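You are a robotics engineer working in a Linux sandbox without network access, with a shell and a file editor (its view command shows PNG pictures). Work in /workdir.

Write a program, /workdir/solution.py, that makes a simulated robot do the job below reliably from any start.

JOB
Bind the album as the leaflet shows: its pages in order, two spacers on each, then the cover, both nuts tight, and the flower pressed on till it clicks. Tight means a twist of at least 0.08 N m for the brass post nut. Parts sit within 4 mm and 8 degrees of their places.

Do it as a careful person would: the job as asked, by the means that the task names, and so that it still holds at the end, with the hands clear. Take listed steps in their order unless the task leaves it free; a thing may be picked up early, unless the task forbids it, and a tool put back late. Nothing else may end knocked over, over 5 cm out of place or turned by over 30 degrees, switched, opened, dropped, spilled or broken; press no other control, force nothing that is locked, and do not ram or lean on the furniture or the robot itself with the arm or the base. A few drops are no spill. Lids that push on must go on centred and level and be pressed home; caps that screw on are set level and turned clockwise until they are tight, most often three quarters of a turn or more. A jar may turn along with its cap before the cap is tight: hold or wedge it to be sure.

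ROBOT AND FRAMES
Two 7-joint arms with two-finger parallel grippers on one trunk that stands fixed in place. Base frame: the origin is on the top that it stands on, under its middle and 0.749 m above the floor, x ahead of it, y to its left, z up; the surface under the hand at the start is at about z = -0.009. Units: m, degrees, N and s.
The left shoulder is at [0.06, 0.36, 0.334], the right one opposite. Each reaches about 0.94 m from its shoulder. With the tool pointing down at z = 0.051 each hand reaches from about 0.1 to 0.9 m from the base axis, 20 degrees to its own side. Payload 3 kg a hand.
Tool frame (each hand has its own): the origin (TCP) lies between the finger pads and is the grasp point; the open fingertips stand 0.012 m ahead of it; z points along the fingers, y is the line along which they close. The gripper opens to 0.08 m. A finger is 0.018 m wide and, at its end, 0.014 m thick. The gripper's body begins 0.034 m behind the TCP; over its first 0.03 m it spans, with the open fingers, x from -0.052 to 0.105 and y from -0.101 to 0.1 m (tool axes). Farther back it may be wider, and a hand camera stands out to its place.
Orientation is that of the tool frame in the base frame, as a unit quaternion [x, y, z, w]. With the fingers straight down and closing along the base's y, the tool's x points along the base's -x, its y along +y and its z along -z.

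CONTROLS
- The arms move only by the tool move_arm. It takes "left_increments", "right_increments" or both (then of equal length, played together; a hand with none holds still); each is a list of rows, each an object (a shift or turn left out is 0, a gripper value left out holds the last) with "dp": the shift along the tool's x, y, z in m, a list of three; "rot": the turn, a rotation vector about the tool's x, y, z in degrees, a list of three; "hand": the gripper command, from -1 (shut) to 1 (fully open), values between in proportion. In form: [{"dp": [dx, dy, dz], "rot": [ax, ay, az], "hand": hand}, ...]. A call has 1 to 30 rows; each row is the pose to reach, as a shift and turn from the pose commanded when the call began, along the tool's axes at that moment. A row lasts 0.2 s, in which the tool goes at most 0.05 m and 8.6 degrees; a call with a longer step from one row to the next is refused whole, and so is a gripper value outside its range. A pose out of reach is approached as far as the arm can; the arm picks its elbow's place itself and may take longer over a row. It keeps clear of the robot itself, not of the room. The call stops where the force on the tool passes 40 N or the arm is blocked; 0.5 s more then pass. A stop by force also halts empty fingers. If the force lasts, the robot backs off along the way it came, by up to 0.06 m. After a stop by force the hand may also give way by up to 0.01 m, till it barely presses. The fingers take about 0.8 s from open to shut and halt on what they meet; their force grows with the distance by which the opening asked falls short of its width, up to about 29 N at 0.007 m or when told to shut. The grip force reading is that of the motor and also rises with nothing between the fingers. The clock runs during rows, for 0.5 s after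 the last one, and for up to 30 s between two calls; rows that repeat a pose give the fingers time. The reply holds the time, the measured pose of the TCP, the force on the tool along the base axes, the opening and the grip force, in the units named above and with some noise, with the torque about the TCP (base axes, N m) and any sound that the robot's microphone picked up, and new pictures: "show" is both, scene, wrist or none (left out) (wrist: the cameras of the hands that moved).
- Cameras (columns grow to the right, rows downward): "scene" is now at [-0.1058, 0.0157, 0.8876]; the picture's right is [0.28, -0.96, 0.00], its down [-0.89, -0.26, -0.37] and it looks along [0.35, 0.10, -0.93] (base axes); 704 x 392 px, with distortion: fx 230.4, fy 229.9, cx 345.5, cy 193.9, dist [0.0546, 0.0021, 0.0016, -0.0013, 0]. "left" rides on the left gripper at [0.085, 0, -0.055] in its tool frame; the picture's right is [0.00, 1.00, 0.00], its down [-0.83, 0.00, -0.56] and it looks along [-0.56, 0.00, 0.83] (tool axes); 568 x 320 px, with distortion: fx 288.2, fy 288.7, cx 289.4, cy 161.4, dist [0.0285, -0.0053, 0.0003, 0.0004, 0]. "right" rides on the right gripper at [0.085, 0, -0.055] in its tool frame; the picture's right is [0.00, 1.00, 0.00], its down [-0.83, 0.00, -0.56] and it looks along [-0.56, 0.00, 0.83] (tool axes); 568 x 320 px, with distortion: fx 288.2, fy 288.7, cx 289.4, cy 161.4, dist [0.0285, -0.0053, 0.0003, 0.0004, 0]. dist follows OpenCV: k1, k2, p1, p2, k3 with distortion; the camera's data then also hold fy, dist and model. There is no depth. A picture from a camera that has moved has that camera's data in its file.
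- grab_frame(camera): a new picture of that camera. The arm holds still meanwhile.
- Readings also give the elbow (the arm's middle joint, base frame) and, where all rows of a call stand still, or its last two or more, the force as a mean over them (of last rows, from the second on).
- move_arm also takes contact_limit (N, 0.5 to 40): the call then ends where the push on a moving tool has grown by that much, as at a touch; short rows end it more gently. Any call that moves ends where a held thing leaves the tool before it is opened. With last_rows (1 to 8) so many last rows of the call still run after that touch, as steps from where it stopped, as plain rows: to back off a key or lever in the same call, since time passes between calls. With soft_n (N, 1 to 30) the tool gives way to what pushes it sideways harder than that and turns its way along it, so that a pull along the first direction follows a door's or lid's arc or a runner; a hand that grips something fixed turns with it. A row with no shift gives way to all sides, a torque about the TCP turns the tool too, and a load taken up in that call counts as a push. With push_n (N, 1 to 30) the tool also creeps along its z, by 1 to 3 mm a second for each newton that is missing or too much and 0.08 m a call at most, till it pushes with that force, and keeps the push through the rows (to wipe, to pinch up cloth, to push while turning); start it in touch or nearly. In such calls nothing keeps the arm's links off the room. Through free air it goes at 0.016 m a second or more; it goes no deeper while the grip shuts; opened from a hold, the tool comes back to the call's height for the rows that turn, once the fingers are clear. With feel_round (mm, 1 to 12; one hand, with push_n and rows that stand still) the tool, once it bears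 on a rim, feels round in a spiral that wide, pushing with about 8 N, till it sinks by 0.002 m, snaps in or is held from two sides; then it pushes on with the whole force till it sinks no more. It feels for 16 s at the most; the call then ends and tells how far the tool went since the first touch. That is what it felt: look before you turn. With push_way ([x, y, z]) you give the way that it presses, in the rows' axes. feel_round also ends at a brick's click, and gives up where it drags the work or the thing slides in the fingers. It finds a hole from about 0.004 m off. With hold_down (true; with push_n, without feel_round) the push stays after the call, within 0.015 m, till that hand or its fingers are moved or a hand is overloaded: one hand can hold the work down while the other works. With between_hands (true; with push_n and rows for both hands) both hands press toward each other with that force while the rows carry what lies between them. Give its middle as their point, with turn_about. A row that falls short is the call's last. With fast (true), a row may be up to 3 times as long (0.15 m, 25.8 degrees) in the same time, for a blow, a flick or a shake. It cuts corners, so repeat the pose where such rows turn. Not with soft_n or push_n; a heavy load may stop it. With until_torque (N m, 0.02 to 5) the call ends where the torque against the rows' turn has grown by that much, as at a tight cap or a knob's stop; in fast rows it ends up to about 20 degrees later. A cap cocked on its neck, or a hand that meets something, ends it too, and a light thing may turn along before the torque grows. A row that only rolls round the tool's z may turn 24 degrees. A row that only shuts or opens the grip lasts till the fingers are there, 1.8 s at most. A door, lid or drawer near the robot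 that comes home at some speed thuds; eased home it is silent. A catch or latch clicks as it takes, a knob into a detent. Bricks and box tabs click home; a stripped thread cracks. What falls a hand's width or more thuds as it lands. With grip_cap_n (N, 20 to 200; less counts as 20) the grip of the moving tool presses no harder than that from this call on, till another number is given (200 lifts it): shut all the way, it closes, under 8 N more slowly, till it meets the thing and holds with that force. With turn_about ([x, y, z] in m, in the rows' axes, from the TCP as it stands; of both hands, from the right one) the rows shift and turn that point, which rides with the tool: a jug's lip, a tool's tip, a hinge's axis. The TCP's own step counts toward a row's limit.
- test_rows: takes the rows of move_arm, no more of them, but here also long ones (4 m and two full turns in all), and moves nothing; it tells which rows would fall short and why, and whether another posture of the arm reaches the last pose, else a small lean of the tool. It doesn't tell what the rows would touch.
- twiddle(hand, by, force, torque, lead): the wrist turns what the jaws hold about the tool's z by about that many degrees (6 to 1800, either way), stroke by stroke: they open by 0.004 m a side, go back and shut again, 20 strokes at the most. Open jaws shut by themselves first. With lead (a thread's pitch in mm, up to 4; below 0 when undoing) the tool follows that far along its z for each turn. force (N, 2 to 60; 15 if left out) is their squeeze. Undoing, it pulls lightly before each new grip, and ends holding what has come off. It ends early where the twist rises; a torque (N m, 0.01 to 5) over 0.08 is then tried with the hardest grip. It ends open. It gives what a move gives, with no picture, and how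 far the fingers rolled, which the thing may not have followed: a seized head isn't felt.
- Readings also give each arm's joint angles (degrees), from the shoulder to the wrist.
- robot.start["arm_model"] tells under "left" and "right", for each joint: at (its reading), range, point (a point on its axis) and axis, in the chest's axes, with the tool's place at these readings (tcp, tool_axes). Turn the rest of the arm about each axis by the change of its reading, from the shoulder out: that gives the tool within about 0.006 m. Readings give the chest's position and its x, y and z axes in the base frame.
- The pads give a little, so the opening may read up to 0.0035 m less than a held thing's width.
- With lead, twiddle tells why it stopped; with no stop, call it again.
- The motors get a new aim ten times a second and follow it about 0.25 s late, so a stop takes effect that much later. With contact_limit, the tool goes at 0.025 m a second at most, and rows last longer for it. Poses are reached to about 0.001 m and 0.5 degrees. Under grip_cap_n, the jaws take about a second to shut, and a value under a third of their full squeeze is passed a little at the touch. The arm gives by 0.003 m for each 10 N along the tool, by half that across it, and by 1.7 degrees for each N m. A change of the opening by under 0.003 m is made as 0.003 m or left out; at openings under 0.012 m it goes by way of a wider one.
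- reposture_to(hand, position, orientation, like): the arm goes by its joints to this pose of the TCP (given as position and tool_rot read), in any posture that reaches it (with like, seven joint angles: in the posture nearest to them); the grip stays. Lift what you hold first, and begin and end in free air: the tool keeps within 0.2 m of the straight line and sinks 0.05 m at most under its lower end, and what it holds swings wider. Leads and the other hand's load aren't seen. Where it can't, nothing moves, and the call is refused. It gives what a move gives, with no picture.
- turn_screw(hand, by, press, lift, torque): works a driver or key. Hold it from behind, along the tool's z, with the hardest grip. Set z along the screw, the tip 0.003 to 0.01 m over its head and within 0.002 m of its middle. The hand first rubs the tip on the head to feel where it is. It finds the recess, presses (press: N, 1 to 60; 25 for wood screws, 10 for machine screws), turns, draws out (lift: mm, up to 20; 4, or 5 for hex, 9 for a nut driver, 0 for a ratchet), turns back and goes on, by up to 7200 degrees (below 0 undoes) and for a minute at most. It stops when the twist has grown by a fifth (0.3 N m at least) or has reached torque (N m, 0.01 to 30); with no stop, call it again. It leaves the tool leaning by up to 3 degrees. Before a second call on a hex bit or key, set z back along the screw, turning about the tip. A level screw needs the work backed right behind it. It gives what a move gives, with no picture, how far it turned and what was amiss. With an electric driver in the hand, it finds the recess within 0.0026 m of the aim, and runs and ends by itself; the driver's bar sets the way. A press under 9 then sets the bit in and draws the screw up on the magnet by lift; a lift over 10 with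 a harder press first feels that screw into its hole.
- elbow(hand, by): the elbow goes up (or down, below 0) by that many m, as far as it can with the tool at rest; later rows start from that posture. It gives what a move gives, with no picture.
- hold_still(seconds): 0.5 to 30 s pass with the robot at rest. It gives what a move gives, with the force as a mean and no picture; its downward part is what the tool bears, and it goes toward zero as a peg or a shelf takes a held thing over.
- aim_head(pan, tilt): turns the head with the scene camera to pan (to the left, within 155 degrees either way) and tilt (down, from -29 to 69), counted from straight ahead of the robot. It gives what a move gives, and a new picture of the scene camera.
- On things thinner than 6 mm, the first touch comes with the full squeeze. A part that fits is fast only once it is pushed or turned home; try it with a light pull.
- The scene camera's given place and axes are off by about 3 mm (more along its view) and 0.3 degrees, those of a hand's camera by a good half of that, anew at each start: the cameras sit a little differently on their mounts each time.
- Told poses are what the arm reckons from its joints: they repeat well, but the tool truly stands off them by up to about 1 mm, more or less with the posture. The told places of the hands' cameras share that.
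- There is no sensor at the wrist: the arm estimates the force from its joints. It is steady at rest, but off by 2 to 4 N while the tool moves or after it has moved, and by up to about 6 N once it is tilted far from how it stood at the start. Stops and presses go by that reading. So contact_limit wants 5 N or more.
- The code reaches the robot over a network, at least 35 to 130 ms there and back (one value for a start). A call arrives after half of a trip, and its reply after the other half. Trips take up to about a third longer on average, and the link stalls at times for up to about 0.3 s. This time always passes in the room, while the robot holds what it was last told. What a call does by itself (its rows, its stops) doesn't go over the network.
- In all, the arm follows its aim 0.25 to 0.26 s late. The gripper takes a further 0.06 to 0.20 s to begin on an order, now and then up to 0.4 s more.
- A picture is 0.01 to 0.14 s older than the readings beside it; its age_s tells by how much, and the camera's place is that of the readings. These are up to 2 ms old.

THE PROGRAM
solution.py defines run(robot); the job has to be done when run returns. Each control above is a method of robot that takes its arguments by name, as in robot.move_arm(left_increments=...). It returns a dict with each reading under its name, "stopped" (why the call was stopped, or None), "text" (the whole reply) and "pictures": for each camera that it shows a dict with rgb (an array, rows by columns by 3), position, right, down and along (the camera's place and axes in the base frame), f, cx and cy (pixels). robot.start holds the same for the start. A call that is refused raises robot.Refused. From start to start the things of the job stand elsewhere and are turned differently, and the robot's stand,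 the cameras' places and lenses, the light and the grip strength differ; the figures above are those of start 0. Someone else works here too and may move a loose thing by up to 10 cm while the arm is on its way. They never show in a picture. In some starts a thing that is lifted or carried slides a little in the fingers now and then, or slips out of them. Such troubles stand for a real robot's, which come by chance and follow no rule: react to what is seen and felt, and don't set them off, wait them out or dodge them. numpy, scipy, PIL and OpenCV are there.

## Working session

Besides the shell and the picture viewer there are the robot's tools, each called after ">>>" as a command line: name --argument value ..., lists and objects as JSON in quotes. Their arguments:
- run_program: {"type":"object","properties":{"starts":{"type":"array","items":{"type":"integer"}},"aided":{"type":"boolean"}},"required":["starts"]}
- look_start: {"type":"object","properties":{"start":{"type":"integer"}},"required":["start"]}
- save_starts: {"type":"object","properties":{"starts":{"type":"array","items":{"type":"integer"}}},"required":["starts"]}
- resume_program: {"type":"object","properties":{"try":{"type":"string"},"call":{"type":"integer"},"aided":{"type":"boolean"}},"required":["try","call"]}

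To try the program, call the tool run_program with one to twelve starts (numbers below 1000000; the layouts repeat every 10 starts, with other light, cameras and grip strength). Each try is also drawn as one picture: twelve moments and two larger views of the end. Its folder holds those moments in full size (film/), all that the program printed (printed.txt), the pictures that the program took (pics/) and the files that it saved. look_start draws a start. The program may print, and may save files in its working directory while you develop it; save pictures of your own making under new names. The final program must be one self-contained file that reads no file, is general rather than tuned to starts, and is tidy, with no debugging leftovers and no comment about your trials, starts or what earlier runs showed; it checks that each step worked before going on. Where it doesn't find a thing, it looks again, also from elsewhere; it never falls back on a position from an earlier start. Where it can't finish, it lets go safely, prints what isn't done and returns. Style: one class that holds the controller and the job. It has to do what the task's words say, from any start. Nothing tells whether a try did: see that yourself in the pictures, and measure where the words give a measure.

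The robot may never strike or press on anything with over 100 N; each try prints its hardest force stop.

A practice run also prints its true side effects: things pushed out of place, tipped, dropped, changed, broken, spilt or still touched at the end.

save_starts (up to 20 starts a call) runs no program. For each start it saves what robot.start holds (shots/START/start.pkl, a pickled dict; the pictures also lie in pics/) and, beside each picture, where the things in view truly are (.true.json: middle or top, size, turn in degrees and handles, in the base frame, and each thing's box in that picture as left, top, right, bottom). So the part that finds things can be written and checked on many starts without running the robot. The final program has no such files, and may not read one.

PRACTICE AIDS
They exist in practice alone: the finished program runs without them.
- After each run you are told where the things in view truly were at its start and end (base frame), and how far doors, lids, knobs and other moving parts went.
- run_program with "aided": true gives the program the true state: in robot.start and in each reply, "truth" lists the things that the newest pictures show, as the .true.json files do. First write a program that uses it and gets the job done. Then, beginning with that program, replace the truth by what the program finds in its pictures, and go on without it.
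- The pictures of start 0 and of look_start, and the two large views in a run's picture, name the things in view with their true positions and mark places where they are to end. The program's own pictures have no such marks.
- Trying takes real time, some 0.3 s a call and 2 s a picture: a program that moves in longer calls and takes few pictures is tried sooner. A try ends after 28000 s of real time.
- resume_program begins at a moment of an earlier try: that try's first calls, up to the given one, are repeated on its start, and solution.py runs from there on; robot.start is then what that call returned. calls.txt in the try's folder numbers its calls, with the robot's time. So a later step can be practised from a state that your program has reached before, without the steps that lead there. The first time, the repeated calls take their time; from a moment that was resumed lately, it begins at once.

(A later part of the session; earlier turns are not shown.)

>>> run_program --starts '[0,1,2,3,4,5,6,7,8,9]' --aided true

```text
start 0: the program ran to its end; ended at 25 s after 22 calls; force stops 0; side effects: none; picture: runs/003_start0/film.png
truly, at the start (base frame, m): pink album page middle [0.278, 0.577, -0.004], turned 65.0 degrees; yellow album page middle [0.06, 0.2, -0.004], turned -101.0 degrees; green album page middle [0.327, -0.25, -0.004], turned -69.0 degrees; blue album page middle [0.045, 0.534, -0.004], turned -39.0 degrees; brown spacer middle [0.541, -0.113, -0.005], turned 91.0 degrees; orange album page middle [0.331, 0.295, -0.004], turned 100.0 degrees; teal front cover middle [0.367, -0.029, -0.004], turned 85.0 degrees; brass post nut middle [0.225, -0.165, -0.004], turned 142.0 degrees; brass post nut middle [0.224,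 -0.049, -0.004], turned -3.0 degrees; white flower middle [0.246, 0.01, -0.005], turned 154.0 degrees; album leaflet middle [0.516, 0.221, 0.123], turned -82.0 degrees; teal back board middle [0.255, 0.134, 0.028], turned -84.0 degrees
truly, at the end (base frame, m): pink album page middle [0.278, 0.577, -0.004], turned 65.0 degrees; yellow album page middle [0.06, 0.2, -0.004], turned -101.0 degrees; green album page middle [0.327, -0.25, -0.004], turned -69.0 degrees; blue album page middle [0.045, 0.534, -0.004], turned -39.0 degrees; orange album page middle [0.331, 0.295, -0.004], turned 100.0 degrees; teal front cover middle [0.367, -0.029, -0.004], turned 85.0 degrees; brass post nut middle [0.225, -0.165, -0.004], turned 142.0 degrees; brass post nut middle [0.224, -0.049, -0.004], turned -3.0 degrees; white flower middle [0.246, 0.01, -0.005], turned 154.0 degrees; oak ink caddy middle [0.067, 0.863, 0.002], turned -84.0 degrees; blue ink refill middle [-0.047, 0.785, 0.021], turned -79.0 degrees; yellow ink refill middle [-0.054, 0.849, 0.021], turned -84.0 degrees
go left [0.4311 0.4806 0.42  ] err [-0.6  0.2  0.1] [ 0.   -0.11  0.  ] F [0.0, 0.8, 0.1] gap 0.08 0.0 q [-18.4, -30.8, 0.3, 135.9, 0.2, 74.8, -18.2] t 1.0 None
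go right [0.5    0.0791 0.42  ] err [-0.3  0.1 -0.5] [0. 0. 0.] F [1.0, -0.5, -0.5] gap 0.08 0.0 q [40.5, 11.0, 5.0, 91.5, -1.1, 77.7, 45.6] t 2.4 None
joints left [-20.   -3.8   0.  110.9   0.  106.9   0. ] [-21.3, -3.9, 1.4, 110.9, 0.0, 106.9, 0.2] [0.445 0.5   0.4  ] [-0.1 -0.6  0.2] 3.9 None
joints right [-20.   -3.8   0.  110.9   0.  106.9   0. ] [-17.9, -4.0, -2.2, 111.1, -0.1, 106.7, -0.1] [ 0.445 -0.5    0.4  ] [-0.8 -0.6  0.5] 6.4 None
joints left [ 65.   -3.8   0.  110.9   0.  106.9   0. ] [-15.9, -4.0, 6.3, 111.1, 0.6, 106.9, -0.5] [ 0.233 -0.012  0.4  ] [2.305e+02 4.368e+02 1.000e-01] 7.9 stopped (left hand): the arm was blocked; the commanded pose is now the measured one
joints left [ 20.   -3.8   0.  110.9   0.  106.9   0. ] [-15.9, -3.9, 6.3, 111.0, 0.6, 106.9, -0.3] [0.445 0.22  0.4  ] [ 18.7 205.4   0.3] 9.0 stopped (left hand): the arm was blocked (hand on something outside); the commanded pose is now the measured one
joints left [-25.   -3.8   0.  110.9   0.  106.9   0. ] [-23.2, -3.8, -1.9, 110.9, 0.1, 106.9, 0.0] [0.432 0.533 0.4  ] [-0.6  0.2 -0. ] 10.3 None
joints left [-80.   -3.8   0.  110.9   0.  106.9   0. ] [-74.9, -3.8, -5.1, 110.8, 0.0, 106.9, 0.2] [0.131 0.764 0.4  ] [-0.1  0.2  0.2] 12.8 None
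joints right [ 65.   -3.8   0.  110.9   0.  106.9   0. ] [63.5, -3.8, 1.5, 110.9, 0.0, 106.8, 0.2] [0.233 0.012 0.4  ] [ 0.1 -0.3  0.1] 16.0 None
joints right [ 20.   -3.8   0.  110.9   0.  106.9   0. ] [25.2, -3.7, -5.1, 110.8, -0.1, 107.1, 0.1] [ 0.445 -0.22   0.4  ] [ 0.  -0.3 -0.2] 18.1 None
joints right [-25.   -3.8   0.  110.9   0.  106.9   0. ] [-23.8, -3.7, -1.2, 110.7, 0.0, 107.0, -0.1] [ 0.432 -0.533  0.4  ] [ 0.4 -0.  -0. ] 21.0 None
joints right [-80.   -3.8   0.  110.9   0.  106.9   0. ] [-74.3, -3.9, -5.5, 111.0, -0.1, 107.0, 0.4] [ 0.131 -0.764  0.4  ] [-0.1  0.6 -0.3] 23.4 None

start 1: the program ran to its end; ended at 28 s after 22 calls; force stops 0; side effects: none; picture: runs/003_start1/film.png
truly, at the start (base frame, m): pink album page middle [0.557, 0.224, 0.003], turned 154.0 degrees; yellow album page middle [0.369, 0.123, 0.003], turned -73.0 degrees; green album page middle [0.463, -0.444, 0.003], turned 105.0 degrees; brown spacer middle [0.493, -0.331, 0.002], turned -4.0 degrees; blue album page middle [0.282, 0.328, 0.003], turned -62.0 degrees; orange album page middle [0.2, -0.021, 0.003], turned -2.0 degrees; teal front cover middle [0.371, -0.266, 0.003], turned -116.0 degrees; brass post nut middle [0.242, -0.31, 0.003], turned 106.0 degrees; brass post nut middle [0.165, -0.1, 0.003], turned -136.0 degrees; white flower middle [0.272, -0.464, 0.002], turned -106.0 degrees; album leaflet middle [0.582, -0.094, 0.13], turned -97.0 degrees; teal back board middle [0.343, -0.066, 0.035], turned -94.0 degrees
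truly, at the end (base frame, m): pink album page middle [0.557, 0.224, 0.003], turned 154.0 degrees; yellow album page middle [0.369, 0.123, 0.003], turned -73.0 degrees; brown spacer middle [0.208, -0.471, 0.002], turned -105.0 degrees; green album page middle [0.463, -0.444, 0.003], turned 105.0 degrees; blue album page middle [0.282, 0.328, 0.003], turned -62.0 degrees; brown spacer middle [0.368, -0.482, 0.002], turned -176.0 degrees; orange album page middle [0.2, -0.021, 0.003], turned -2.0 degrees; brown spacer middle [0.211, -0.52, 0.002], turned 23.0 degrees; teal front cover middle [0.371, -0.266, 0.003], turned -116.0 degrees; brass post nut middle [0.242, -0.31, 0.003], turned 106.0 degrees; brass post nut middle [0.165, -0.1, 0.003], turned -136.0 degrees; white flower middle [0.272, -0.464, 0.002], turned -106.0 degrees; pink ink refill middle [0.167, 0.755, 0.028], turned -99.0 degrees; yellow dauber middle [0.106, 0.759, 0.024], turned -94.0 degrees; yellow ink refill middle [0.163, 0.691, 0.028], turned -94.0 degrees; blue dauber middle [0.102, 0.696, 0.024], turned -89.0 degrees
go left [0.5    0.0368 0.42  ] err [-0.1  0.1 -0.4] [ 0.   -0.11  0.  ] F [1.5, -1.3, -1.5] gap 0.08 0.1 q [31.0, -3.0, 5.2, 109.1, 0.2, 73.8, 36.2] t 1.3 None
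go right [ 0.5    -0.4538  0.42  ] err [-0.9  0.3  0.7] [ 0.   -0.11  0.  ] F [2.0, -0.6, -1.9] gap 0.08 0.1 q [-12.1, -20.0, 0.1, 126.8, 0.0, 73.1, -12.0] t 2.5 None
joints left [-20.   -3.8   0.  110.9   0.  106.9   0. ] [-12.5, -4.0, -7.4, 111.0, -0.4, 106.8, 0.2] [0.445 0.5   0.4  ] [-0.6  0.4  0.3] 4.8 None
joints right [-20.   -3.8   0.  110.9   0.  106.9   0. ] [-16.7, -3.9, -3.1, 111.0, -0.2, 106.7, 0.3] [ 0.445 -0.5    0.4  ] [0.  0.  0.3] 6.3 None
joints left [ 65.   -3.8   0.  110.9   0.  106.9   0. ] [56.6, -4.0, 8.2, 111.0, 0.4, 106.8, -0.2] [ 0.233 -0.012  0.4  ] [-0.9 -0.2  0.3] 9.2 None
joints left [ 20.   -3.8   0.  110.9   0.  106.9   0. ] [19.6, -3.8, 0.3, 110.9, 0.1, 106.9, 0.1] [0.445 0.22  0.4  ] [0.4 1.  0.2] 11.2 None
joints left [-25.   -3.8   0.  110.9   0.  106.9   0. ] [-16.9, -3.7, -7.8, 110.8, -0.1, 107.0, 0.5] [0.432 0.533 0.4  ] [ 0.4 -0.7 -0. ] 14.0 None
joints left [-80.   -3.8   0.  110.9   0.  106.9   0. ] [-71.9, -4.0, -7.9, 111.1, -0.3, 106.9, 0.4] [0.131 0.764 0.4  ] [-0.3 -1.1 -0.1] 16.6 None
joints right [ 65.   -3.8   0.  110.9   0.  106.9   0. ] [57.3, -3.7, 7.7, 110.9, 0.0, 107.0, -0.2] [0.233 0.012 0.4  ] [-0.7  0.1 -0.4] 19.8 None
joints right [ 20.   -3.8   0.  110.9   0.  106.9   0. ] [20.8, -3.6, -0.9, 110.7, 0.0, 107.1, 0.3] [ 0.445 -0.22   0.4  ] [ 0.1 -0.1 -0.4] 22.0 None
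joints right [-25.   -3.8   0.  110.9   0.  106.9   0. ] [-15.5, -3.8, -9.3, 110.9, -0.2, 107.0, 0.3] [ 0.432 -0.533  0.4  ] [-0.9 -0.1  0.1] 24.0 None
joints right [-80.   -3.8   0.  110.9   0.  106.9   0. ] [-75.5, -3.8, -4.5, 110.8, -0.1, 107.0, 0.2] [ 0.131 -0.764  0.4  ] [-0.5  0.1 -0.1] 26.5 None

start 2: the program ran to its end; ended at 32 s after 22 calls; force stops 0; side effects: none; picture: runs/003_start2/film.png
truly, at the start (base frame, m): pink album page middle [0.419, 0.423, 0.001], turned -133.0 degrees; brown spacer middle [0.43, 0.162, 0.0], turned -176.0 degrees; yellow album page middle [0.252, 0.336, 0.001], turned 9.0 degrees; green album page middle [0.351, -0.273, 0.001], turned 141.0 degrees; blue album page middle [0.256, 0.47, 0.001], turned 90.0 degrees; orange album page middle [0.11, 0.179, 0.001], turned -126.0 degrees; teal front cover middle [0.372, -0.012, 0.001], turned -83.0 degrees; brass post nut middle [0.338, -0.129, 0.001], turned 97.0 degrees; brass post nut middle [0.222, -0.208, 0.001], turned 45.0 degrees; white flower middle [0.225, -0.267, 0.0], turned -166.0 degrees; album leaflet middle [0.565, 0.097, 0.129], turned -87.0 degrees
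truly, at the end (base frame, m): pink album page middle [0.419, 0.423, 0.001], turned -133.0 degrees; yellow album page middle [0.252, 0.336, 0.001], turned 9.0 degrees; green album page middle [0.351, -0.273, 0.001], turned 141.0 degrees; blue album page middle [0.256, 0.47, 0.001], turned 90.0 degrees; orange album page middle [0.11, 0.179, 0.001], turned -126.0 degrees; teal front cover middle [0.372, -0.012, 0.001], turned -83.0 degrees; brass post nut middle [0.338, -0.129, 0.001], turned 97.0 degrees; brass post nut middle [0.222, -0.208, 0.001], turned 45.0 degrees; white flower middle [0.225, -0.267, 0.0], turned -166.0 degrees; blue ink refill middle [0.071, 0.844, 0.026], turned -84.0 degrees; pink dauber middle [0.01, 0.842, 0.022], turned -94.0 degrees; yellow ink refill middle [0.069, 0.908, 0.026], turned -89.0 degrees; oak ink caddy middle [0.191, 0.912, 0.007], turned -89.0 degrees; blue dauber middle [0.008, 0.906, 0.022], turned -84.0 degrees; pink ink refill middle [0.068, 0.972, 0.026], turned -94.0 degrees; yellow ink cube middle [-0.051, 0.841, 0.006], turned -89.0 degrees
go left [0.4756 0.4745 0.42  ] err [0.2 0.4 0.2] [0.   0.   0.11] F [-1.2, -0.5, 0.1] gap 0.08 0.0 q [-16.1, -23.2, 0.6, 129.7, 0.3, 73.5, -15.6] t 1.2 None
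go right [ 0.5    -0.0937  0.42  ] err [ 0.1  0.3 -0.3] [ 0.   -0.11  0.  ] F [2.4, 0.1, 0.1] gap 0.08 0.1 q [24.3, -8.6, 6.5, 115.4, 1.0, 73.1, 30.5] t 2.4 None
joints left [-20.   -3.8   0.  110.9   0.  106.9   0. ] [-19.6, -3.8, -0.4, 110.9, -0.1, 106.8, 0.2] [0.445 0.5   0.4  ] [0.2 0.1 0.2] 4.0 None
joints right [-20.   -3.8   0.  110.9   0.  106.9   0. ] [-13.8, -3.7, -6.0, 110.8, -0.3, 107.0, 0.3] [ 0.445 -0.5    0.4  ] [ 0.3 -0.1 -0.3] 6.9 None
joints left [ 65.   -3.8   0.  110.9   0.  106.9   0. ] [56.1, -3.9, 8.8, 110.9, 0.2, 106.9, -0.3] [ 0.233 -0.012  0.4  ] [-0.7 -0.4 -0.1] 10.0 None
joints left [ 20.   -3.8   0.  110.9   0.  106.9   0. ] [20.6, -3.8, -0.6, 110.9, -0.1, 107.0, 0.1] [0.445 0.22  0.4  ] [-0.3  0.4 -0. ] 12.2 None
joints left [-25.   -3.8   0.  110.9   0.  106.9   0. ] [-17.4, -3.6, -7.3, 110.6, -0.3, 107.1, 0.3] [0.432 0.533 0.4  ] [0.1 0.5 0.2] 14.5 None
joints left [-80.   -3.8   0.  110.9   0.  106.9   0. ] [-74.9, -3.9, -4.8, 110.9, -0.3, 106.7, 0.5] [0.131 0.764 0.4  ] [ 0.9  0.  -0. ] 17.7 None
joints right [ 65.   -3.8   0.  110.9   0.  106.9   0. ] [59.5, -3.8, 5.3, 110.8, 0.1, 107.0, 0.0] [0.233 0.012 0.4  ] [ 0.6 -0.2  0.3] 21.6 None
joints right [ 20.   -3.8   0.  110.9   0.  106.9   0. ] [21.6, -3.6, -1.5, 110.6, -0.1, 107.2, 0.2] [ 0.445 -0.22   0.4  ] [0.2 0.6 0.3] 24.5 None
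joints right [-25.   -3.8   0.  110.9   0.  106.9   0. ] [-18.6, -3.8, -6.3, 110.9, -0.2, 107.0, 0.4] [ 0.432 -0.533  0.4  ] [-0.2 -0.  -0.1] 26.7 None
joints right [-80.   -3.8   0.  110.9   0.  106.9   0. ] [-76.1, -3.7, -3.6, 110.8, -0.1, 107.0, 0.3] [ 0.131 -0.764  0.4  ] [ 0.9  0.2 -0.3] 29.9 None

start 3: the program ran to its end; ended at 30 s after 22 calls; force stops 0; side effects: none; picture: runs/003_start3/film.png
truly, at the start (base frame, m): pink album page middle [0.495, 0.648, -0.004], turned 13.0 degrees; brown spacer middle [0.381, 0.362, -0.005], turned -61.0 degrees; yellow album page middle [0.239, 0.438, -0.004], turned 19.0 degrees; green album page middle [0.401, -0.19, -0.004], turned 13.0 degrees; blue album page middle [0.303, 0.666, -0.004], turned 18.0 degrees; orange album page middle [0.445, 0.448, -0.004], turned -93.0 degrees; brown spacer middle [0.438, 0.163, -0.005], turned -104.0 degrees; teal front cover middle [0.354, 0.063, -0.003], turned 61.0 degrees; brass post nut middle [0.209, -0.126, -0.003], turned 34.0 degrees; brass post nut middle [0.257, -0.171, -0.003], turned 96.0 degrees; white flower middle [0.149, -0.251, -0.004], turned -100.0 degrees; album leaflet middle [0.595, 0.229, 0.124], turned -94.0 degrees; teal back board middle [0.341, 0.248, 0.028], turned -96.0 degrees
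truly, at the end (base frame, m): pink album page middle [0.495, 0.648, -0.004], turned 13.0 degrees; yellow album page middle [0.239, 0.438, -0.004], turned 19.0 degrees; green album page middle [0.401, -0.19, -0.004], turned 13.0 degrees; blue album page middle [0.303, 0.666, -0.004], turned 18.0 degrees; orange album page middle [0.445, 0.448, -0.004], turned -93.0 degrees; teal front cover middle [0.354, 0.063, -0.003], turned 61.0 degrees; brass post nut middle [0.209, -0.126, -0.003], turned 34.0 degrees; brass post nut middle [0.257, -0.171, -0.003], turned 96.0 degrees; white flower middle [0.149, -0.251, -0.004], turned -100.0 degrees; teal shadow case middle [0.232, -0.715, 0.021], turned -96.0 degrees; blue ink refill middle [0.189, 0.95, 0.021], turned -91.0 degrees; pink dauber middle [0.128, 0.957, 0.017], turned -101.0 degrees; long white divider middle [0.101, -0.952, 0.005], turned -96.0 degrees; short pink divider middle [0.135, -0.956, 0.005], turned -96.0 degrees; divider holder middle [0.152, -0.958, -0.003], turned -96.0 degrees
go left [0.3429 0.4952 0.42  ] err [-0.4 -0.3  0.5] [-0.11 -0.11  0.  ] F [0.3, -0.1, 0.9] gap 0.08 0.1 q [6.5, -50.4, -23.2, 145.0, -17.8, 83.3, -6.6] t 1.2 None
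go right [0.4772 0.0875 0.42  ] err [-0.1 -0.1  0.3] [ 0.    0.   -0.11] F [0.3, -0.3, -1.5] gap 0.08 0.1 q [41.9, 9.1, 5.6, 93.9, -0.9, 77.1, 47.7] t 2.7 None
joints left [-20.   -3.8   0.  110.9   0.  106.9   0. ] [-18.7, -3.9, -1.2, 111.0, -0.1, 106.8, 0.2] [0.445 0.5   0.4  ] [-0.2 -0.2  0.1] 4.8 None
joints right [-20.   -3.8   0.  110.9   0.  106.9   0. ] [-16.7, -3.8, -3.1, 111.0, 0.1, 106.7, 0.4] [ 0.445 -0.5    0.4  ] [ 1.1  1.4 -0.6] 8.1 None
joints left [ 65.   -3.8   0.  110.9   0.  106.9   0. ] [58.5, -3.9, 6.4, 110.9, 0.3, 106.7, -0.2] [ 0.233 -0.012  0.4  ] [-0.6 -0.5  0.2] 11.2 None
joints left [ 20.   -3.8   0.  110.9   0.  106.9   0. ] [20.7, -3.7, -0.8, 110.7, 0.0, 107.0, -0.2] [0.445 0.22  0.4  ] [0.1 0.3 0.5] 13.4 None
joints left [-25.   -3.8   0.  110.9   0.  106.9   0. ] [-15.0, -3.8, -9.8, 110.8, -0.5, 107.0, 0.5] [0.432 0.533 0.4  ] [-0.4  0.3 -0.1] 15.4 None
joints left [-80.   -3.8   0.  110.9   0.  106.9   0. ] [-72.2, -3.9, -7.7, 111.0, -0.2, 106.9, 0.1] [0.131 0.764 0.4  ] [-0.4 -0.4 -0.2] 18.1 None
joints right [ 65.   -3.8   0.  110.9   0.  106.9   0. ] [52.2, -4.0, 12.4, 111.1, 0.6, 106.7, -0.5] [0.233 0.012 0.4  ] [ 0.1 -0.2 -0.1] 22.0 None
joints right [ 20.   -3.8   0.  110.9   0.  106.9   0. ] [28.8, -3.8, -8.4, 110.8, -0.4, 107.0, 0.5] [ 0.445 -0.22   0.4  ] [-0.3  0.6 -0. ] 24.4 None
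joints right [-25.   -3.8   0.  110.9   0.  106.9   0. ] [-24.2, -3.9, -0.8, 111.1, 0.0, 106.8, -0.2] [ 0.432 -0.533  0.4  ] [-0.7  0.7 -0.2] 26.7 None
joints right [-80.   -3.8   0.  110.9   0.  106.9   0. ] [-76.8, -3.9, -3.2, 110.9, 0.0, 107.0, 0.0] [ 0.131 -0.764  0.4  ] [-0.5  0.9  0.1] 29.1 None

start 4: the program ran to its end; ended at 30 s after 22 calls; force stops 0; side effects: none; picture: runs/003_start4/film.png
truly, at the start (base frame, m): pink album page middle [0.521, 0.648, 0.004], turned -137.0 degrees; brown spacer middle [0.376, 0.374, 0.003], turned 11.0 degrees; yellow album page middle [0.201, 0.418, 0.004], turned -133.0 degrees; green album page middle [0.537, -0.149, 0.004], turned 161.0 degrees; brown spacer middle [0.325, 0.335, 0.003], turned -78.0 degrees; brown spacer middle [0.165, 0.176, 0.003], turned -76.0 degrees; orange album page middle [0.341, 0.494, 0.004], turned -88.0 degrees; brown spacer middle [0.28, -0.059, 0.003], turned -169.0 degrees; teal front cover middle [0.392, 0.031, 0.005], turned -81.0 degrees; brass post nut middle [0.136, -0.179, 0.005], turned 79.0 degrees; brass post nut middle [0.184, 0.302, 0.005], turned 5.0 degrees; white flower middle [0.34, -0.249, 0.004], turned 49.0 degrees; teal back board middle [0.351, 0.243, 0.036], turned -90.0 degrees; album leaflet middle [0.612, 0.297, 0.132], turned -87.0 degrees
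truly, at the end (base frame, m): pink album page middle [0.521, 0.648, 0.004], turned -137.0 degrees; brown spacer middle [0.376, 0.374, 0.003], turned 11.0 degrees; brown spacer middle [0.193, 0.076, 0.003], turned 57.0 degrees; yellow album page middle [0.201, 0.418, 0.004], turned -133.0 degrees; brown spacer middle [0.207, 0.182, 0.003], turned 156.0 degrees; green album page middle [0.537, -0.149, 0.004], turned 161.0 degrees; brown spacer middle [0.325, 0.335, 0.003], turned -78.0 degrees; blue album page middle [0.141, 0.68, 0.004], turned -30.0 degrees; brown spacer middle [0.165, 0.176, 0.003], turned -76.0 degrees; orange album page middle [0.341, 0.494, 0.004], turned -88.0 degrees; brown spacer middle [0.235, 0.28, 0.003], turned 53.0 degrees; teal front cover middle [0.392, 0.031, 0.005], turned -81.0 degrees; brass post nut middle [0.136, -0.179, 0.005], turned 79.0 degrees; brass post nut middle [0.184, 0.302, 0.005], turned 5.0 degrees; white flower middle [0.34, -0.249, 0.004], turned 49.0 degrees; blue ink refill middle [0.119, 0.922, 0.029], turned -85.0 degrees
go left [0.366  0.4492 0.42  ] err [-0.2  0.2  0.6] [ 0.   -0.11  0.  ] F [0.0, 0.3, -1.4] gap 0.0801 0.1 q [5.5, -46.7, -16.3, 144.8, -11.9, 80.7, -3.9] t 1.4 None
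go right [0.5    0.0543 0.42  ] err [-0.7  0.2  0.6] [0. 0. 0.] F [1.2, 1.3, 2.1] gap 0.0801 0.0 q [36.7, 7.6, 7.1, 95.9, -1.0, 76.5, 44.0] t 2.7 None
joints left [-20.   -3.8   0.  110.9   0.  106.9   0. ] [-17.9, -3.8, -2.1, 110.9, -0.1, 107.0, 0.2] [0.445 0.5   0.4  ] [-0.4  0.1 -0.2] 4.7 None
joints right [-20.   -3.8   0.  110.9   0.  106.9   0. ] [-18.1, -3.9, -1.8, 111.0, -0.1, 106.9, 0.0] [ 0.445 -0.5    0.4  ] [-0.5 -0.1  0.1] 7.2 None
joints left [ 65.   -3.8   0.  110.9   0.  106.9   0. ] [54.9, -3.9, 9.9, 110.9, 0.3, 106.9, -0.4] [ 0.233 -0.012  0.4  ] [-0.8 -0.3  0.2] 10.4 None
joints left [ 20.   -3.8   0.  110.9   0.  106.9   0. ] [31.1, -3.9, -10.9, 110.9, -0.3, 106.7, 0.4] [0.445 0.22  0.4  ] [ 0.4  0.2 -0.2] 12.5 None
joints left [-25.   -3.8   0.  110.9   0.  106.9   0. ] [-16.5, -3.7, -8.3, 110.8, -0.3, 107.1, 0.1] [0.432 0.533 0.4  ] [-0.3  0.  -0. ] 15.1 None
joints left [-80.   -3.8   0.  110.9   0.  106.9   0. ] [-69.1, -3.6, -10.7, 110.6, -0.4, 107.2, 0.6] [0.131 0.764 0.4  ] [-0.8  0.2 -0.1] 17.9 None
joints right [ 65.   -3.8   0.  110.9   0.  106.9   0. ] [56.5, -3.8, 8.4, 110.9, 0.2, 106.9, -0.3] [0.233 0.012 0.4  ] [-0.4  0.2  0.1] 21.2 None
joints right [ 20.   -3.8   0.  110.9   0.  106.9   0. ] [21.0, -3.6, -0.9, 110.7, -0.2, 107.1, 0.0] [ 0.445 -0.22   0.4  ] [ 0.  -0.2  0.1] 23.4 None
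joints right [-25.   -3.8   0.  110.9   0.  106.9   0. ] [-16.2, -3.8, -8.5, 110.8, -0.3, 107.0, 0.2] [ 0.432 -0.533  0.4  ] [-0.2 -0.4 -0.2] 25.8 None
joints right [-80.   -3.8   0.  110.9   0.  106.9   0. ] [-76.3, -3.7, -3.7, 110.8, 0.1, 107.0, 0.3] [ 0.131 -0.764  0.4  ] [-0.1 -0.  -0.1] 28.5 None

start 5: the program ran to its end; ended at 27 s after 22 calls; force stops 0; side effects: none; picture: runs/003_start5/film.png
truly, at the start (base frame, m): pink album page middle [0.451, 0.35, -0.001], turned 75.0 degrees; brown spacer middle [0.461, -0.023, -0.002], turned 10.0 degrees; yellow album page middle [0.284, 0.134, -0.001], turned -85.0 degrees; green album page middle [0.434, -0.38, -0.001], turned 105.0 degrees; blue album page middle [0.261, 0.414, -0.001], turned 33.0 degrees; orange album page middle [0.419, 0.132, -0.001], turned -92.0 degrees; teal front cover middle [0.203, -0.01, 0.0], turned 1.0 degrees; brass post nut middle [0.373, -0.277, 0.0], turned 84.0 degrees; white flower middle [0.391, -0.23, -0.001], turned -155.0 degrees; album leaflet middle [0.599, -0.077, 0.127], turned -91.0 degrees; teal back board middle [0.347, -0.047, 0.031], turned -91.0 degrees
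truly, at the end (base frame, m): pink album page middle [0.451, 0.35, -0.001], turned 75.0 degrees; yellow album page middle [0.284, 0.134, -0.001], turned -85.0 degrees; green album page middle [0.434, -0.38, -0.001], turned 105.0 degrees; brown spacer middle [0.325, -0.409, -0.002], turned 6.0 degrees; blue album page middle [0.261, 0.414, -0.001], turned 33.0 degrees; orange album page middle [0.419, 0.132, -0.001], turned -92.0 degrees; teal front cover middle [0.203, -0.01, 0.0], turned 1.0 degrees; brass post nut middle [0.373, -0.277, 0.0], turned 84.0 degrees; brass post nut middle [0.137, -0.503, 0.0], turned 55.0 degrees; white flower middle [0.391, -0.23, -0.001], turned -155.0 degrees; pink ink refill middle [0.124, 0.763, 0.024], turned -96.0 degrees; yellow ink refill middle [0.124, 0.699, 0.024], turned -91.0 degrees; yellow dauber middle [0.063, 0.764, 0.02], turned -91.0 degrees; blue dauber middle [0.063, 0.7, 0.02], turned -86.0 degrees; blue ink refill middle [0.123, 0.635, 0.024], turned -86.0 degrees; pink dauber middle [0.062, 0.636, 0.02], turned -96.0 degrees
go left [0.5    0.1544 0.42  ] err [-0.3 -0.1 -0.6] [ 0.   -0.23  0.  ] F [0.0, 0.0, -2.4] gap 0.0801 0.0 q [16.1, -13.9, 8.2, 120.9, 2.0, 72.7, 23.5] t 1.1 None
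go right [ 0.5    -0.2428  0.42  ] err [-0.8  0.1  0.7] [ 0.   -0.11  0.  ] F [0.4, 0.7, -1.0] gap 0.0801 0.0 q [-1.9, -19.8, 14.8, 125.9, 5.2, 73.3, 10.5] t 2.5 None
joints left [-20.   -3.8   0.  110.9   0.  106.9   0. ] [-16.5, -4.0, -3.4, 111.1, 0.0, 106.7, 0.3] [0.445 0.5   0.4  ] [-0.5 -0.  -0. ] 4.2 None
joints right [-20.   -3.8   0.  110.9   0.  106.9   0. ] [-16.7, -4.1, -3.4, 111.2, 0.0, 106.7, 0.1] [ 0.445 -0.5    0.4  ] [-0.9 -0.2  0.2] 5.8 None
joints left [ 65.   -3.8   0.  110.9   0.  106.9   0. ] [56.8, -3.9, 8.0, 110.9, 0.2, 106.9, -0.2] [ 0.233 -0.012  0.4  ] [0.  0.4 0.2] 8.8 None
joints left [ 20.   -3.8   0.  110.9   0.  106.9   0. ] [20.1, -3.7, -0.2, 110.8, 0.2, 107.0, -0.1] [0.445 0.22  0.4  ] [ 0.1  0.2 -0.5] 11.0 None
joints left [-25.   -3.8   0.  110.9   0.  106.9   0. ] [-15.7, -3.8, -9.1, 110.8, -0.3, 106.9, 0.6] [0.432 0.533 0.4  ] [ 0.1  0.5 -0.1] 13.2 None
joints left [-80.   -3.8   0.  110.9   0.  106.9   0. ] [-69.0, -3.8, -10.8, 110.9, -0.2, 106.9, 0.5] [0.131 0.764 0.4  ] [-0.3  0.  -0.3] 15.8 None
joints right [ 65.   -3.8   0.  110.9   0.  106.9   0. ] [58.7, -3.8, 6.1, 110.9, 0.2, 107.0, -0.5] [0.233 0.012 0.4  ] [-0.2 -0.4 -0.3] 18.9 None
joints right [ 20.   -3.8   0.  110.9   0.  106.9   0. ] [20.9, -3.9, -0.7, 110.9, -0.1, 106.7, 0.0] [ 0.445 -0.22   0.4  ] [ 0.1  1.  -0. ] 21.6 None
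joints right [-25.   -3.8   0.  110.9   0.  106.9   0. ] [-19.8, -4.0, -5.0, 111.1, -0.2, 106.8, 0.3] [ 0.432 -0.533  0.4  ] [-1.1 -0.2 -0.2] 23.7 None
joints right [-80.   -3.8   0.  110.9   0.  106.9   0. ] [-76.2, -4.0, -3.8, 111.0, 0.0, 106.7, 0.3] [ 0.131 -0.764  0.4  ] [-0.2  0.2  0.2] 26.1 None

start 6: the program ran to its end; ended at 29 s after 22 calls; force stops 0; side effects: none; picture: runs/003_start6/film.png
truly, at the start (base frame, m): pink album page middle [0.414, 0.601, -0.002], turned -153.0 degrees; brown spacer middle [0.384, 0.331, -0.003], turned -46.0 degrees; green album page middle [0.421, -0.052, -0.002], turned 177.0 degrees; brown spacer middle [0.447, 0.43, -0.003], turned 45.0 degrees; teal front cover middle [0.429, 0.228, -0.001], turned -87.0 degrees; brass post nut middle [0.162, 0.004, -0.001], turned 67.0 degrees; brass post nut middle [0.561, 0.127, -0.001], turned 37.0 degrees; white flower middle [0.392, 0.094, -0.002], turned 15.0 degrees; album leaflet middle [0.601, 0.463, 0.126], turned -92.0 degrees; teal back board middle [0.366, 0.434, 0.03], turned -92.0 degrees; brass corner cap middle [0.377, -0.125, -0.001], turned -92.0 degrees; brass corner cap middle [0.322, -0.123, -0.001], turned -92.0 degrees; brass corner cap middle [0.267, -0.122, -0.001], turned -92.0 degrees
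truly, at the end (base frame, m): pink album page middle [0.414, 0.601, -0.002], turned -153.0 degrees; yellow album page middle [0.194, 0.456, -0.002], turned -107.0 degrees; green album page middle [0.421, -0.052, -0.002], turned 177.0 degrees; brown spacer middle [0.303, 0.527, -0.003], turned -56.0 degrees; blue album page middle [0.277, 0.776, -0.002], turned -113.0 degrees; brown spacer middle [0.447, 0.43, -0.003], turned 45.0 degrees; orange album page middle [0.207, 0.606, -0.002], turned 3.0 degrees; teal front cover middle [0.429, 0.228, -0.001], turned -87.0 degrees; brass post nut middle [0.162, 0.004, -0.001], turned 67.0 degrees; brass post nut middle [0.561, 0.127, -0.001], turned 37.0 degrees; white flower middle [0.392, 0.094, -0.002], turned 15.0 degrees; long white divider middle [0.23, -0.783, 0.007], turned -92.0 degrees; short pink divider middle [0.264, -0.784, 0.007], turned -92.0 degrees; divider holder middle [0.281, -0.784, -0.001], turned -92.0 degrees
go left [0.4068 0.535  0.42  ] err [-0.3 -0.1  0.6] [ 0.   -0.11  0.  ] F [-0.4, 3.4, -3.5] gap 0.0799 0.0 q [-26.8, -31.1, 0.0, 136.2, 0.0, 74.8, -26.8] t 1.2 None
go right [0.5    0.0032 0.42  ] err [-0.8 -0.3  0.1] [ 0.11  0.   -0.  ] F [0.0, -0.2, -2.0] gap 0.0799 0.1 q [34.1, 1.3, 5.6, 103.9, -0.2, 74.8, 39.6] t 2.1 None
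joints left [-20.   -3.8   0.  110.9   0.  106.9   0. ] [-21.5, -3.9, 1.4, 111.0, 0.2, 106.8, 0.2] [0.445 0.5   0.4  ] [ 0.1 -0.4 -0.1] 3.7 None
joints right [-20.   -3.8   0.  110.9   0.  106.9   0. ] [-14.9, -3.7, -5.0, 110.8, -0.3, 107.0, 0.1] [ 0.445 -0.5    0.4  ] [-0.2 -0.6 -0.1] 6.1 None
joints left [ 65.   -3.8   0.  110.9   0.  106.9   0. ] [55.7, -3.9, 9.1, 110.9, 0.3, 107.0, -0.6] [ 0.233 -0.012  0.4  ] [-0.7  0.1  0.2] 9.2 None
joints left [ 20.   -3.8   0.  110.9   0.  106.9   0. ] [19.1, -3.7, 0.9, 110.7, 0.3, 107.0, -0.1] [0.445 0.22  0.4  ] [ 0.3 -0.9  0.1] 11.9 None
joints left [-25.   -3.8   0.  110.9   0.  106.9   0. ] [-15.8, -4.0, -8.9, 111.0, -0.4, 106.8, 0.6] [0.432 0.533 0.4  ] [-0.6 -0.6 -0. ] 14.1 None
joints left [-80.   -3.8   0.  110.9   0.  106.9   0. ] [-74.0, -3.9, -5.8, 111.0, -0.2, 106.8, 0.4] [0.131 0.764 0.4  ] [ 0.5 -0.7  0.1] 17.5 None
joints right [ 65.   -3.8   0.  110.9   0.  106.9   0. ] [57.5, -3.9, 7.3, 110.9, 0.4, 106.8, -0.2] [0.233 0.012 0.4  ] [-0.5  0.4 -0.1] 20.5 None
joints right [ 20.   -3.8   0.  110.9   0.  106.9   0. ] [22.1, -3.7, -2.1, 110.8, 0.0, 107.0, 0.0] [ 0.445 -0.22   0.4  ] [ 0.2 -0.4 -0.1] 22.6 None
joints right [-25.   -3.8   0.  110.9   0.  106.9   0. ] [-13.2, -3.9, -11.6, 110.9, -0.2, 106.9, 0.5] [ 0.432 -0.533  0.4  ] [-0.1 -0.4 -0. ] 24.9 None
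joints right [-80.   -3.8   0.  110.9   0.  106.9   0. ] [-65.7, -4.1, -13.9, 111.1, -0.6, 106.7, 0.7] [ 0.131 -0.764  0.4  ] [-0.6  0.2 -0.1] 27.5 None

start 7: the program ran to its end; ended at 30 s after 22 calls; force stops 0; side effects: none; picture: runs/003_start7/film.png
truly, at the start (base frame, m): pink album page middle [0.447, 0.544, 0.003], turned -55.0 degrees; brown spacer middle [0.427, 0.205, 0.002], turned 129.0 degrees; brown spacer middle [0.077, 0.191, 0.002], turned -122.0 degrees; yellow album page middle [0.24, 0.325, 0.003], turned -170.0 degrees; green album page middle [0.412, -0.256, 0.003], turned -158.0 degrees; brown spacer middle [0.44, 0.123, 0.002], turned -132.0 degrees; brown spacer middle [0.109, -0.064, 0.002], turned -154.0 degrees; brown spacer middle [0.088, -0.187, 0.002], turned 95.0 degrees; orange album page middle [0.185, 0.151, 0.003], turned 105.0 degrees; brown spacer middle [0.13, -0.021, 0.002], turned 25.0 degrees; brown spacer middle [0.298, -0.234, 0.002], turned -7.0 degrees; teal front cover middle [0.371, -0.011, 0.003], turned -95.0 degrees; brass post nut middle [0.274, -0.039, 0.003], turned -18.0 degrees; brass post nut middle [0.255, -0.101, 0.003], turned -100.0 degrees; white flower middle [0.182, 0.047, 0.002], turned 36.0 degrees; album leaflet middle [0.591, 0.193, 0.13], turned -84.0 degrees
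truly, at the end (base frame, m): pink album page middle [0.447, 0.544, 0.003], turned -55.0 degrees; brown spacer middle [0.077, 0.191, 0.002], turned -122.0 degrees; yellow album page middle [0.24, 0.325, 0.003], turned -170.0 degrees; green album page middle [0.412, -0.256, 0.003], turned -158.0 degrees; blue album page middle [0.162, 0.476, 0.003], turned 18.0 degrees; brown spacer middle [0.088, -0.187, 0.002], turned 95.0 degrees; orange album page middle [0.185, 0.151, 0.003], turned 105.0 degrees; teal front cover middle [0.371, -0.011, 0.003], turned -95.0 degrees; brass post nut middle [0.274, -0.039, 0.003], turned -18.0 degrees; brass post nut middle [0.255, -0.101, 0.003], turned -100.0 degrees; white flower middle [0.182, 0.047, 0.002], turned 36.0 degrees; blue ink refill middle [0.056, 0.814, 0.028], turned -82.0 degrees; yellow ink refill middle [0.052, 0.878, 0.028], turned -87.0 degrees; pink dauber middle [-0.005, 0.811, 0.024], turned -92.0 degrees; oak ink caddy middle [0.174, 0.887, 0.009], turned -87.0 degrees; blue dauber middle [-0.009, 0.875, 0.024], turned -82.0 degrees
go left [0.3768 0.4258 0.42  ] err [0.3 0.2 0.1] [-0.   -0.11  0.  ] F [1.5, 0.6, -1.7] gap 0.0801 0.0 q [-15.6, -43.5, 3.0, 144.6, 2.1, 78.8, -14.0] t 1.2 None
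go right [ 0.5   -0.067  0.42 ] err [-0.1  0.7  0.1] [ 0.   -0.23  0.  ] F [0.1, -0.9, 0.0] gap 0.0801 0.1 q [26.9, -6.1, 6.6, 112.6, 0.7, 73.3, 33.3] t 2.8 None
joints left [-20.   -3.8   0.  110.9   0.  106.9   0. ] [-21.5, -3.7, 1.5, 110.8, -0.1, 106.9, -0.2] [0.445 0.5   0.4  ] [0.6 0.4 0.2] 4.8 None
joints right [-20.   -3.8   0.  110.9   0.  106.9   0. ] [-10.6, -3.7, -9.0, 110.6, -0.3, 107.1, 0.4] [ 0.445 -0.5    0.4  ] [0.9 0.6 0.5] 7.6 None
joints left [ 65.   -3.8   0.  110.9   0.  106.9   0. ] [58.2, -3.7, 6.6, 110.8, 0.3, 107.0, 0.0] [ 0.233 -0.012  0.4  ] [-0.4 -0.2 -0.2] 10.8 None
joints left [ 20.   -3.8   0.  110.9   0.  106.9   0. ] [21.1, -3.9, -1.2, 110.9, -0.1, 106.8, -0.2] [0.445 0.22  0.4  ] [0.2 0.6 0.1] 13.0 None
joints left [-25.   -3.8   0.  110.9   0.  106.9   0. ] [-17.4, -3.7, -7.4, 110.7, -0.3, 107.1, 0.3] [0.432 0.533 0.4  ] [0.2 0.3 0.2] 15.3 None
joints left [-80.   -3.8   0.  110.9   0.  106.9   0. ] [-72.3, -3.8, -7.4, 110.8, -0.3, 107.1, 0.2] [0.131 0.764 0.4  ] [ 0.1 -0.3  0.1] 18.1 None
joints right [ 65.   -3.8   0.  110.9   0.  106.9   0. ] [58.0, -3.6, 6.9, 110.7, 0.2, 107.0, -0.4] [0.233 0.012 0.4  ] [-0.2  0.7 -0.3] 21.2 None
joints right [ 20.   -3.8   0.  110.9   0.  106.9   0. ] [20.9, -3.6, -1.0, 110.7, 0.1, 106.9, 0.1] [ 0.445 -0.22   0.4  ] [ 0.9 -0.1 -0.2] 23.5 None
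joints right [-25.   -3.8   0.  110.9   0.  106.9   0. ] [-19.1, -4.0, -5.7, 111.0, -0.2, 106.7, 0.3] [ 0.432 -0.533  0.4  ] [0.  0.1 0.3] 25.7 None
joints right [-80.   -3.8   0.  110.9   0.  106.9   0. ] [-66.2, -3.7, -13.3, 110.7, -0.5, 107.1, 0.8] [ 0.131 -0.764  0.4  ] [ 0.7 -0.   0.1] 28.9 None

start 8: the program ran to its end; ended at 31 s after 22 calls; force stops 0; side effects: none; picture: runs/003_start8/film.png
truly, at the start (base frame, m): pink album page middle [0.482, 0.176, 0.005], turned 55.0 degrees; yellow album page middle [0.072, -0.156, 0.005], turned 3.0 degrees; brown spacer middle [0.482, -0.16, 0.004], turned -119.0 degrees; green album page middle [0.383, -0.48, 0.005], turned 155.0 degrees; blue album page middle [0.259, 0.082, 0.005], turned 1.0 degrees; orange album page middle [0.279, 0.288, 0.005], turned 153.0 degrees; brown spacer middle [0.49, -0.209, 0.004], turned 86.0 degrees; teal front cover middle [0.36, -0.328, 0.005], turned -9.0 degrees; brass post nut middle [0.273, -0.556, 0.005], turned -175.0 degrees; white flower middle [0.393, -0.624, 0.004], turned -59.0 degrees; album leaflet middle [0.615, -0.165, 0.133], turned -88.0 degrees; teal back board middle [0.342, -0.152, 0.037], turned -88.0 degrees
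truly, at the end (base frame, m): pink album page middle [0.482, 0.176, 0.005], turned 55.0 degrees; brown spacer middle [0.206, -0.283, 0.004], turned -86.0 degrees; brown spacer middle [0.32, -0.032, 0.004], turned 70.0 degrees; yellow album page middle [0.072, -0.156, 0.005], turned 3.0 degrees; green album page middle [0.383, -0.48, 0.005], turned 155.0 degrees; brown spacer middle [0.147, -0.502, 0.004], turned -142.0 degrees; brown spacer middle [0.211, -0.241, 0.004], turned -176.0 degrees; blue album page middle [0.259, 0.082, 0.005], turned 1.0 degrees; brown spacer middle [0.221, -0.463, 0.004], turned 86.0 degrees; brown spacer middle [0.242, -0.38, 0.004], turned 147.0 degrees; orange album page middle [0.279, 0.288, 0.005], turned 153.0 degrees; teal front cover middle [0.36, -0.328, 0.005], turned -9.0 degrees; brass post nut middle [0.273, -0.556, 0.005], turned -175.0 degrees; brass post nut middle [0.158, -0.401, 0.005], turned -71.0 degrees; white flower middle [0.393, -0.624, 0.004], turned -59.0 degrees; pink ink refill middle [0.084, 0.648, 0.03], turned -93.0 degrees
go left [0.5    0.0575 0.42  ] err [-1.  -0.1  0.4] [ 0.   -0.23  0.  ] F [0.9, -0.7, 0.6] gap 0.08 0.0 q [27.0, -5.3, 7.3, 111.7, 0.6, 73.5, 34.1] t 1.4 None
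go right [ 0.5    -0.3681  0.42  ] err [-0.7  0.1 -0.2] [ 0.   -0.23  0.  ] F [-0.5, 1.0, -0.5] gap 0.08 0.1 q [-1.1, -21.7, 0.0, 128.5, 0.0, 73.2, -1.0] t 2.4 None
joints left [-20.   -3.8   0.  110.9   0.  106.9   0. ] [-16.6, -3.6, -3.3, 110.7, 0.0, 107.0, 0.1] [0.445 0.5   0.4  ] [ 0.4 -0.  -0.4] 5.4 None
joints right [-20.   -3.8   0.  110.9   0.  106.9   0. ] [-17.7, -4.0, -2.2, 111.0, -0.1, 106.8, 0.2] [ 0.445 -0.5    0.4  ] [-0.5 -0.3  0.1] 7.0 None
joints left [ 65.   -3.8   0.  110.9   0.  106.9   0. ] [53.7, -4.0, 10.9, 111.0, 0.4, 106.8, -0.3] [ 0.233 -0.012  0.4  ] [-0.1  0.5 -0.2] 10.9 None
joints left [ 20.   -3.8   0.  110.9   0.  106.9   0. ] [30.2, -3.7, -9.9, 110.7, -0.5, 107.1, 0.4] [0.445 0.22  0.4  ] [0.4 0.5 0.4] 13.0 None
joints left [-25.   -3.8   0.  110.9   0.  106.9   0. ] [-12.4, -4.0, -12.3, 111.0, -0.4, 106.7, 0.8] [0.432 0.533 0.4  ] [-0.4  0.1  0.2] 15.7 None
joints left [-80.   -3.8   0.  110.9   0.  106.9   0. ] [-77.5, -3.9, -2.4, 111.0, -0.1, 106.7, -0.2] [0.131 0.764 0.4  ] [-0.5  0.2  0.2] 18.5 None
joints right [ 65.   -3.8   0.  110.9   0.  106.9   0. ] [58.7, -3.9, 6.3, 111.0, 0.1, 106.8, -0.3] [0.233 0.012 0.4  ] [-0.8 -0.4 -0.4] 21.8 None
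joints right [ 20.   -3.8   0.  110.9   0.  106.9   0. ] [21.0, -3.8, -1.1, 110.9, 0.1, 106.8, -0.2] [ 0.445 -0.22   0.4  ] [ 0.2 -0.  -0.2] 24.1 None
joints right [-25.   -3.8   0.  110.9   0.  106.9   0. ] [-18.3, -3.6, -6.6, 110.7, -0.4, 107.1, 0.2] [ 0.432 -0.533  0.4  ] [-0.3 -1.2 -0.1] 26.3 None
joints right [-80.   -3.8   0.  110.9   0.  106.9   0. ] [-72.3, -3.7, -7.4, 110.7, -0.4, 107.1, 0.4] [ 0.131 -0.764  0.4  ] [-0.4 -0.1 -0. ] 28.9 None

start 9: the program ran to its end; ended at 30 s after 22 calls; force stops 0; side effects: none; picture: runs/003_start9/film.png
truly, at the start (base frame, m): pink album page middle [0.487, 0.185, 0.0], turned -21.0 degrees; brown spacer middle [0.252, 0.048, -0.001], turned 8.0 degrees; yellow album page middle [0.13, -0.061, 0.0], turned 1.0 degrees; brown spacer middle [0.178, -0.228, -0.001], turned 123.0 degrees; brown spacer middle [0.231, -0.298, -0.001], turned 153.0 degrees; green album page middle [0.549, -0.513, 0.0], turned 72.0 degrees; brown spacer middle [0.311, -0.29, -0.001], turned 136.0 degrees; brown spacer middle [0.363, -0.519, -0.001], turned 175.0 degrees; blue album page middle [0.199, 0.121, 0.0], turned -169.0 degrees; orange album page middle [0.368, 0.017, 0.0], turned 73.0 degrees; brown spacer middle [0.231, -0.11, -0.001], turned -74.0 degrees; brown spacer middle [0.414, -0.155, -0.001], turned 172.0 degrees; teal front cover middle [0.392, -0.357, 0.0], turned -88.0 degrees; brass post nut middle [0.276, -0.351, 0.0], turned 29.0 degrees; brass post nut middle [0.505, -0.379, 0.0], turned -111.0 degrees; album leaflet middle [0.567, -0.116, 0.127], turned -89.0 degrees
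truly, at the end (base frame, m): pink album page middle [0.487, 0.185, 0.0], turned -21.0 degrees; brown spacer middle [0.252, 0.048, -0.001], turned 8.0 degrees; brown spacer middle [0.274, -0.439, -0.001], turned -12.0 degrees; yellow album page middle [0.13, -0.061, 0.0], turned 1.0 degrees; brown spacer middle [0.178, -0.228, -0.001], turned 123.0 degrees; brown spacer middle [0.231, -0.298, -0.001], turned 153.0 degrees; green album page middle [0.549, -0.513, 0.0], turned 72.0 degrees; brown spacer middle [0.311, -0.29, -0.001], turned 136.0 degrees; brown spacer middle [0.363, -0.519, -0.001], turned 175.0 degrees; blue album page middle [0.199, 0.121, 0.0], turned -169.0 degrees; brown spacer middle [0.109, -0.504, -0.001], turned 68.0 degrees; brown spacer middle [0.23, -0.47, -0.001], turned 25.0 degrees; orange album page middle [0.368, 0.017, 0.0], turned 73.0 degrees; brown spacer middle [0.231, -0.11, -0.001], turned -74.0 degrees; brown spacer middle [0.414, -0.155, -0.001], turned 172.0 degrees; teal front cover middle [0.392, -0.357, 0.0], turned -88.0 degrees
go left [ 0.5    -0.0776  0.42  ] err [-0.5  0.   0.4] [ 0.   -0.11  0.  ] F [-0.5, -1.0, -0.7] gap 0.0801 0.0 q [40.5, 10.6, 4.8, 91.8, -1.0, 77.5, 45.5] t 1.2 None
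go right [ 0.3708 -0.5348  0.42  ] err [0.1 0.  0. ] [ 0.   -0.11  0.  ] F [-0.3, -0.4, -0.6] gap 0.0801 0.1 q [-31.1, -37.0, 1.4, 140.5, 0.9, 76.5, -30.2] t 2.6 None
joints left [-20.   -3.8   0.  110.9   0.  106.9   0. ] [-18.4, -3.7, -1.4, 110.8, -0.1, 107.0, 0.1] [0.445 0.5   0.4  ] [ 0.6 -1.1 -0. ] 5.8 None
joints right [-20.   -3.8   0.  110.9   0.  106.9   0. ] [-21.3, -3.6, 1.2, 110.7, 0.1, 107.0, 0.0] [ 0.445 -0.5    0.4  ] [ 0.3 -0.3 -0.7] 7.6 None
joints left [ 65.   -3.8   0.  110.9   0.  106.9   0. ] [51.5, -3.8, 13.1, 110.8, 0.3, 106.9, -0.7] [ 0.233 -0.012  0.4  ] [ 0.7  0.2 -0.2] 11.4 None
joints left [ 20.   -3.8   0.  110.9   0.  106.9   0. ] [28.0, -3.7, -7.9, 110.7, -0.3, 107.1, 0.3] [0.445 0.22  0.4  ] [0.4 1.  0.4] 13.3 None
joints left [-25.   -3.8   0.  110.9   0.  106.9   0. ] [-12.0, -3.9, -12.5, 110.9, -0.5, 106.7, 0.6] [0.432 0.533 0.4  ] [ 0.3  0.1 -0.3] 15.6 None
joints left [-80.   -3.8   0.  110.9   0.  106.9   0. ] [-72.0, -3.7, -7.8, 110.7, -0.3, 107.1, 0.6] [0.131 0.764 0.4  ] [-0.2  0.  -0.3] 18.4 None
joints right [ 65.   -3.8   0.  110.9   0.  106.9   0. ] [58.0, -3.7, 6.8, 110.8, 0.3, 107.0, 0.0] [0.233 0.012 0.4  ] [-0.6  0.6 -0.1] 21.6 None
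joints right [ 20.   -3.8   0.  110.9   0.  106.9   0. ] [21.2, -3.8, -1.2, 110.9, 0.1, 106.9, -0.1] [ 0.445 -0.22   0.4  ] [-0.1 -0.1 -0.5] 23.9 None
joints right [-25.   -3.8   0.  110.9   0.  106.9   0. ] [-14.8, -4.0, -9.9, 111.0, -0.4, 106.7, 0.6] [ 0.432 -0.533  0.4  ] [0.  0.1 0.1] 26.2 None
joints right [-80.   -3.8   0.  110.9   0.  106.9   0. ] [-75.0, -3.9, -4.8, 111.0, -0.3, 106.9, 0.4] [ 0.131 -0.764  0.4  ] [-0.5  0.6 -0.1] 28.9 None
```

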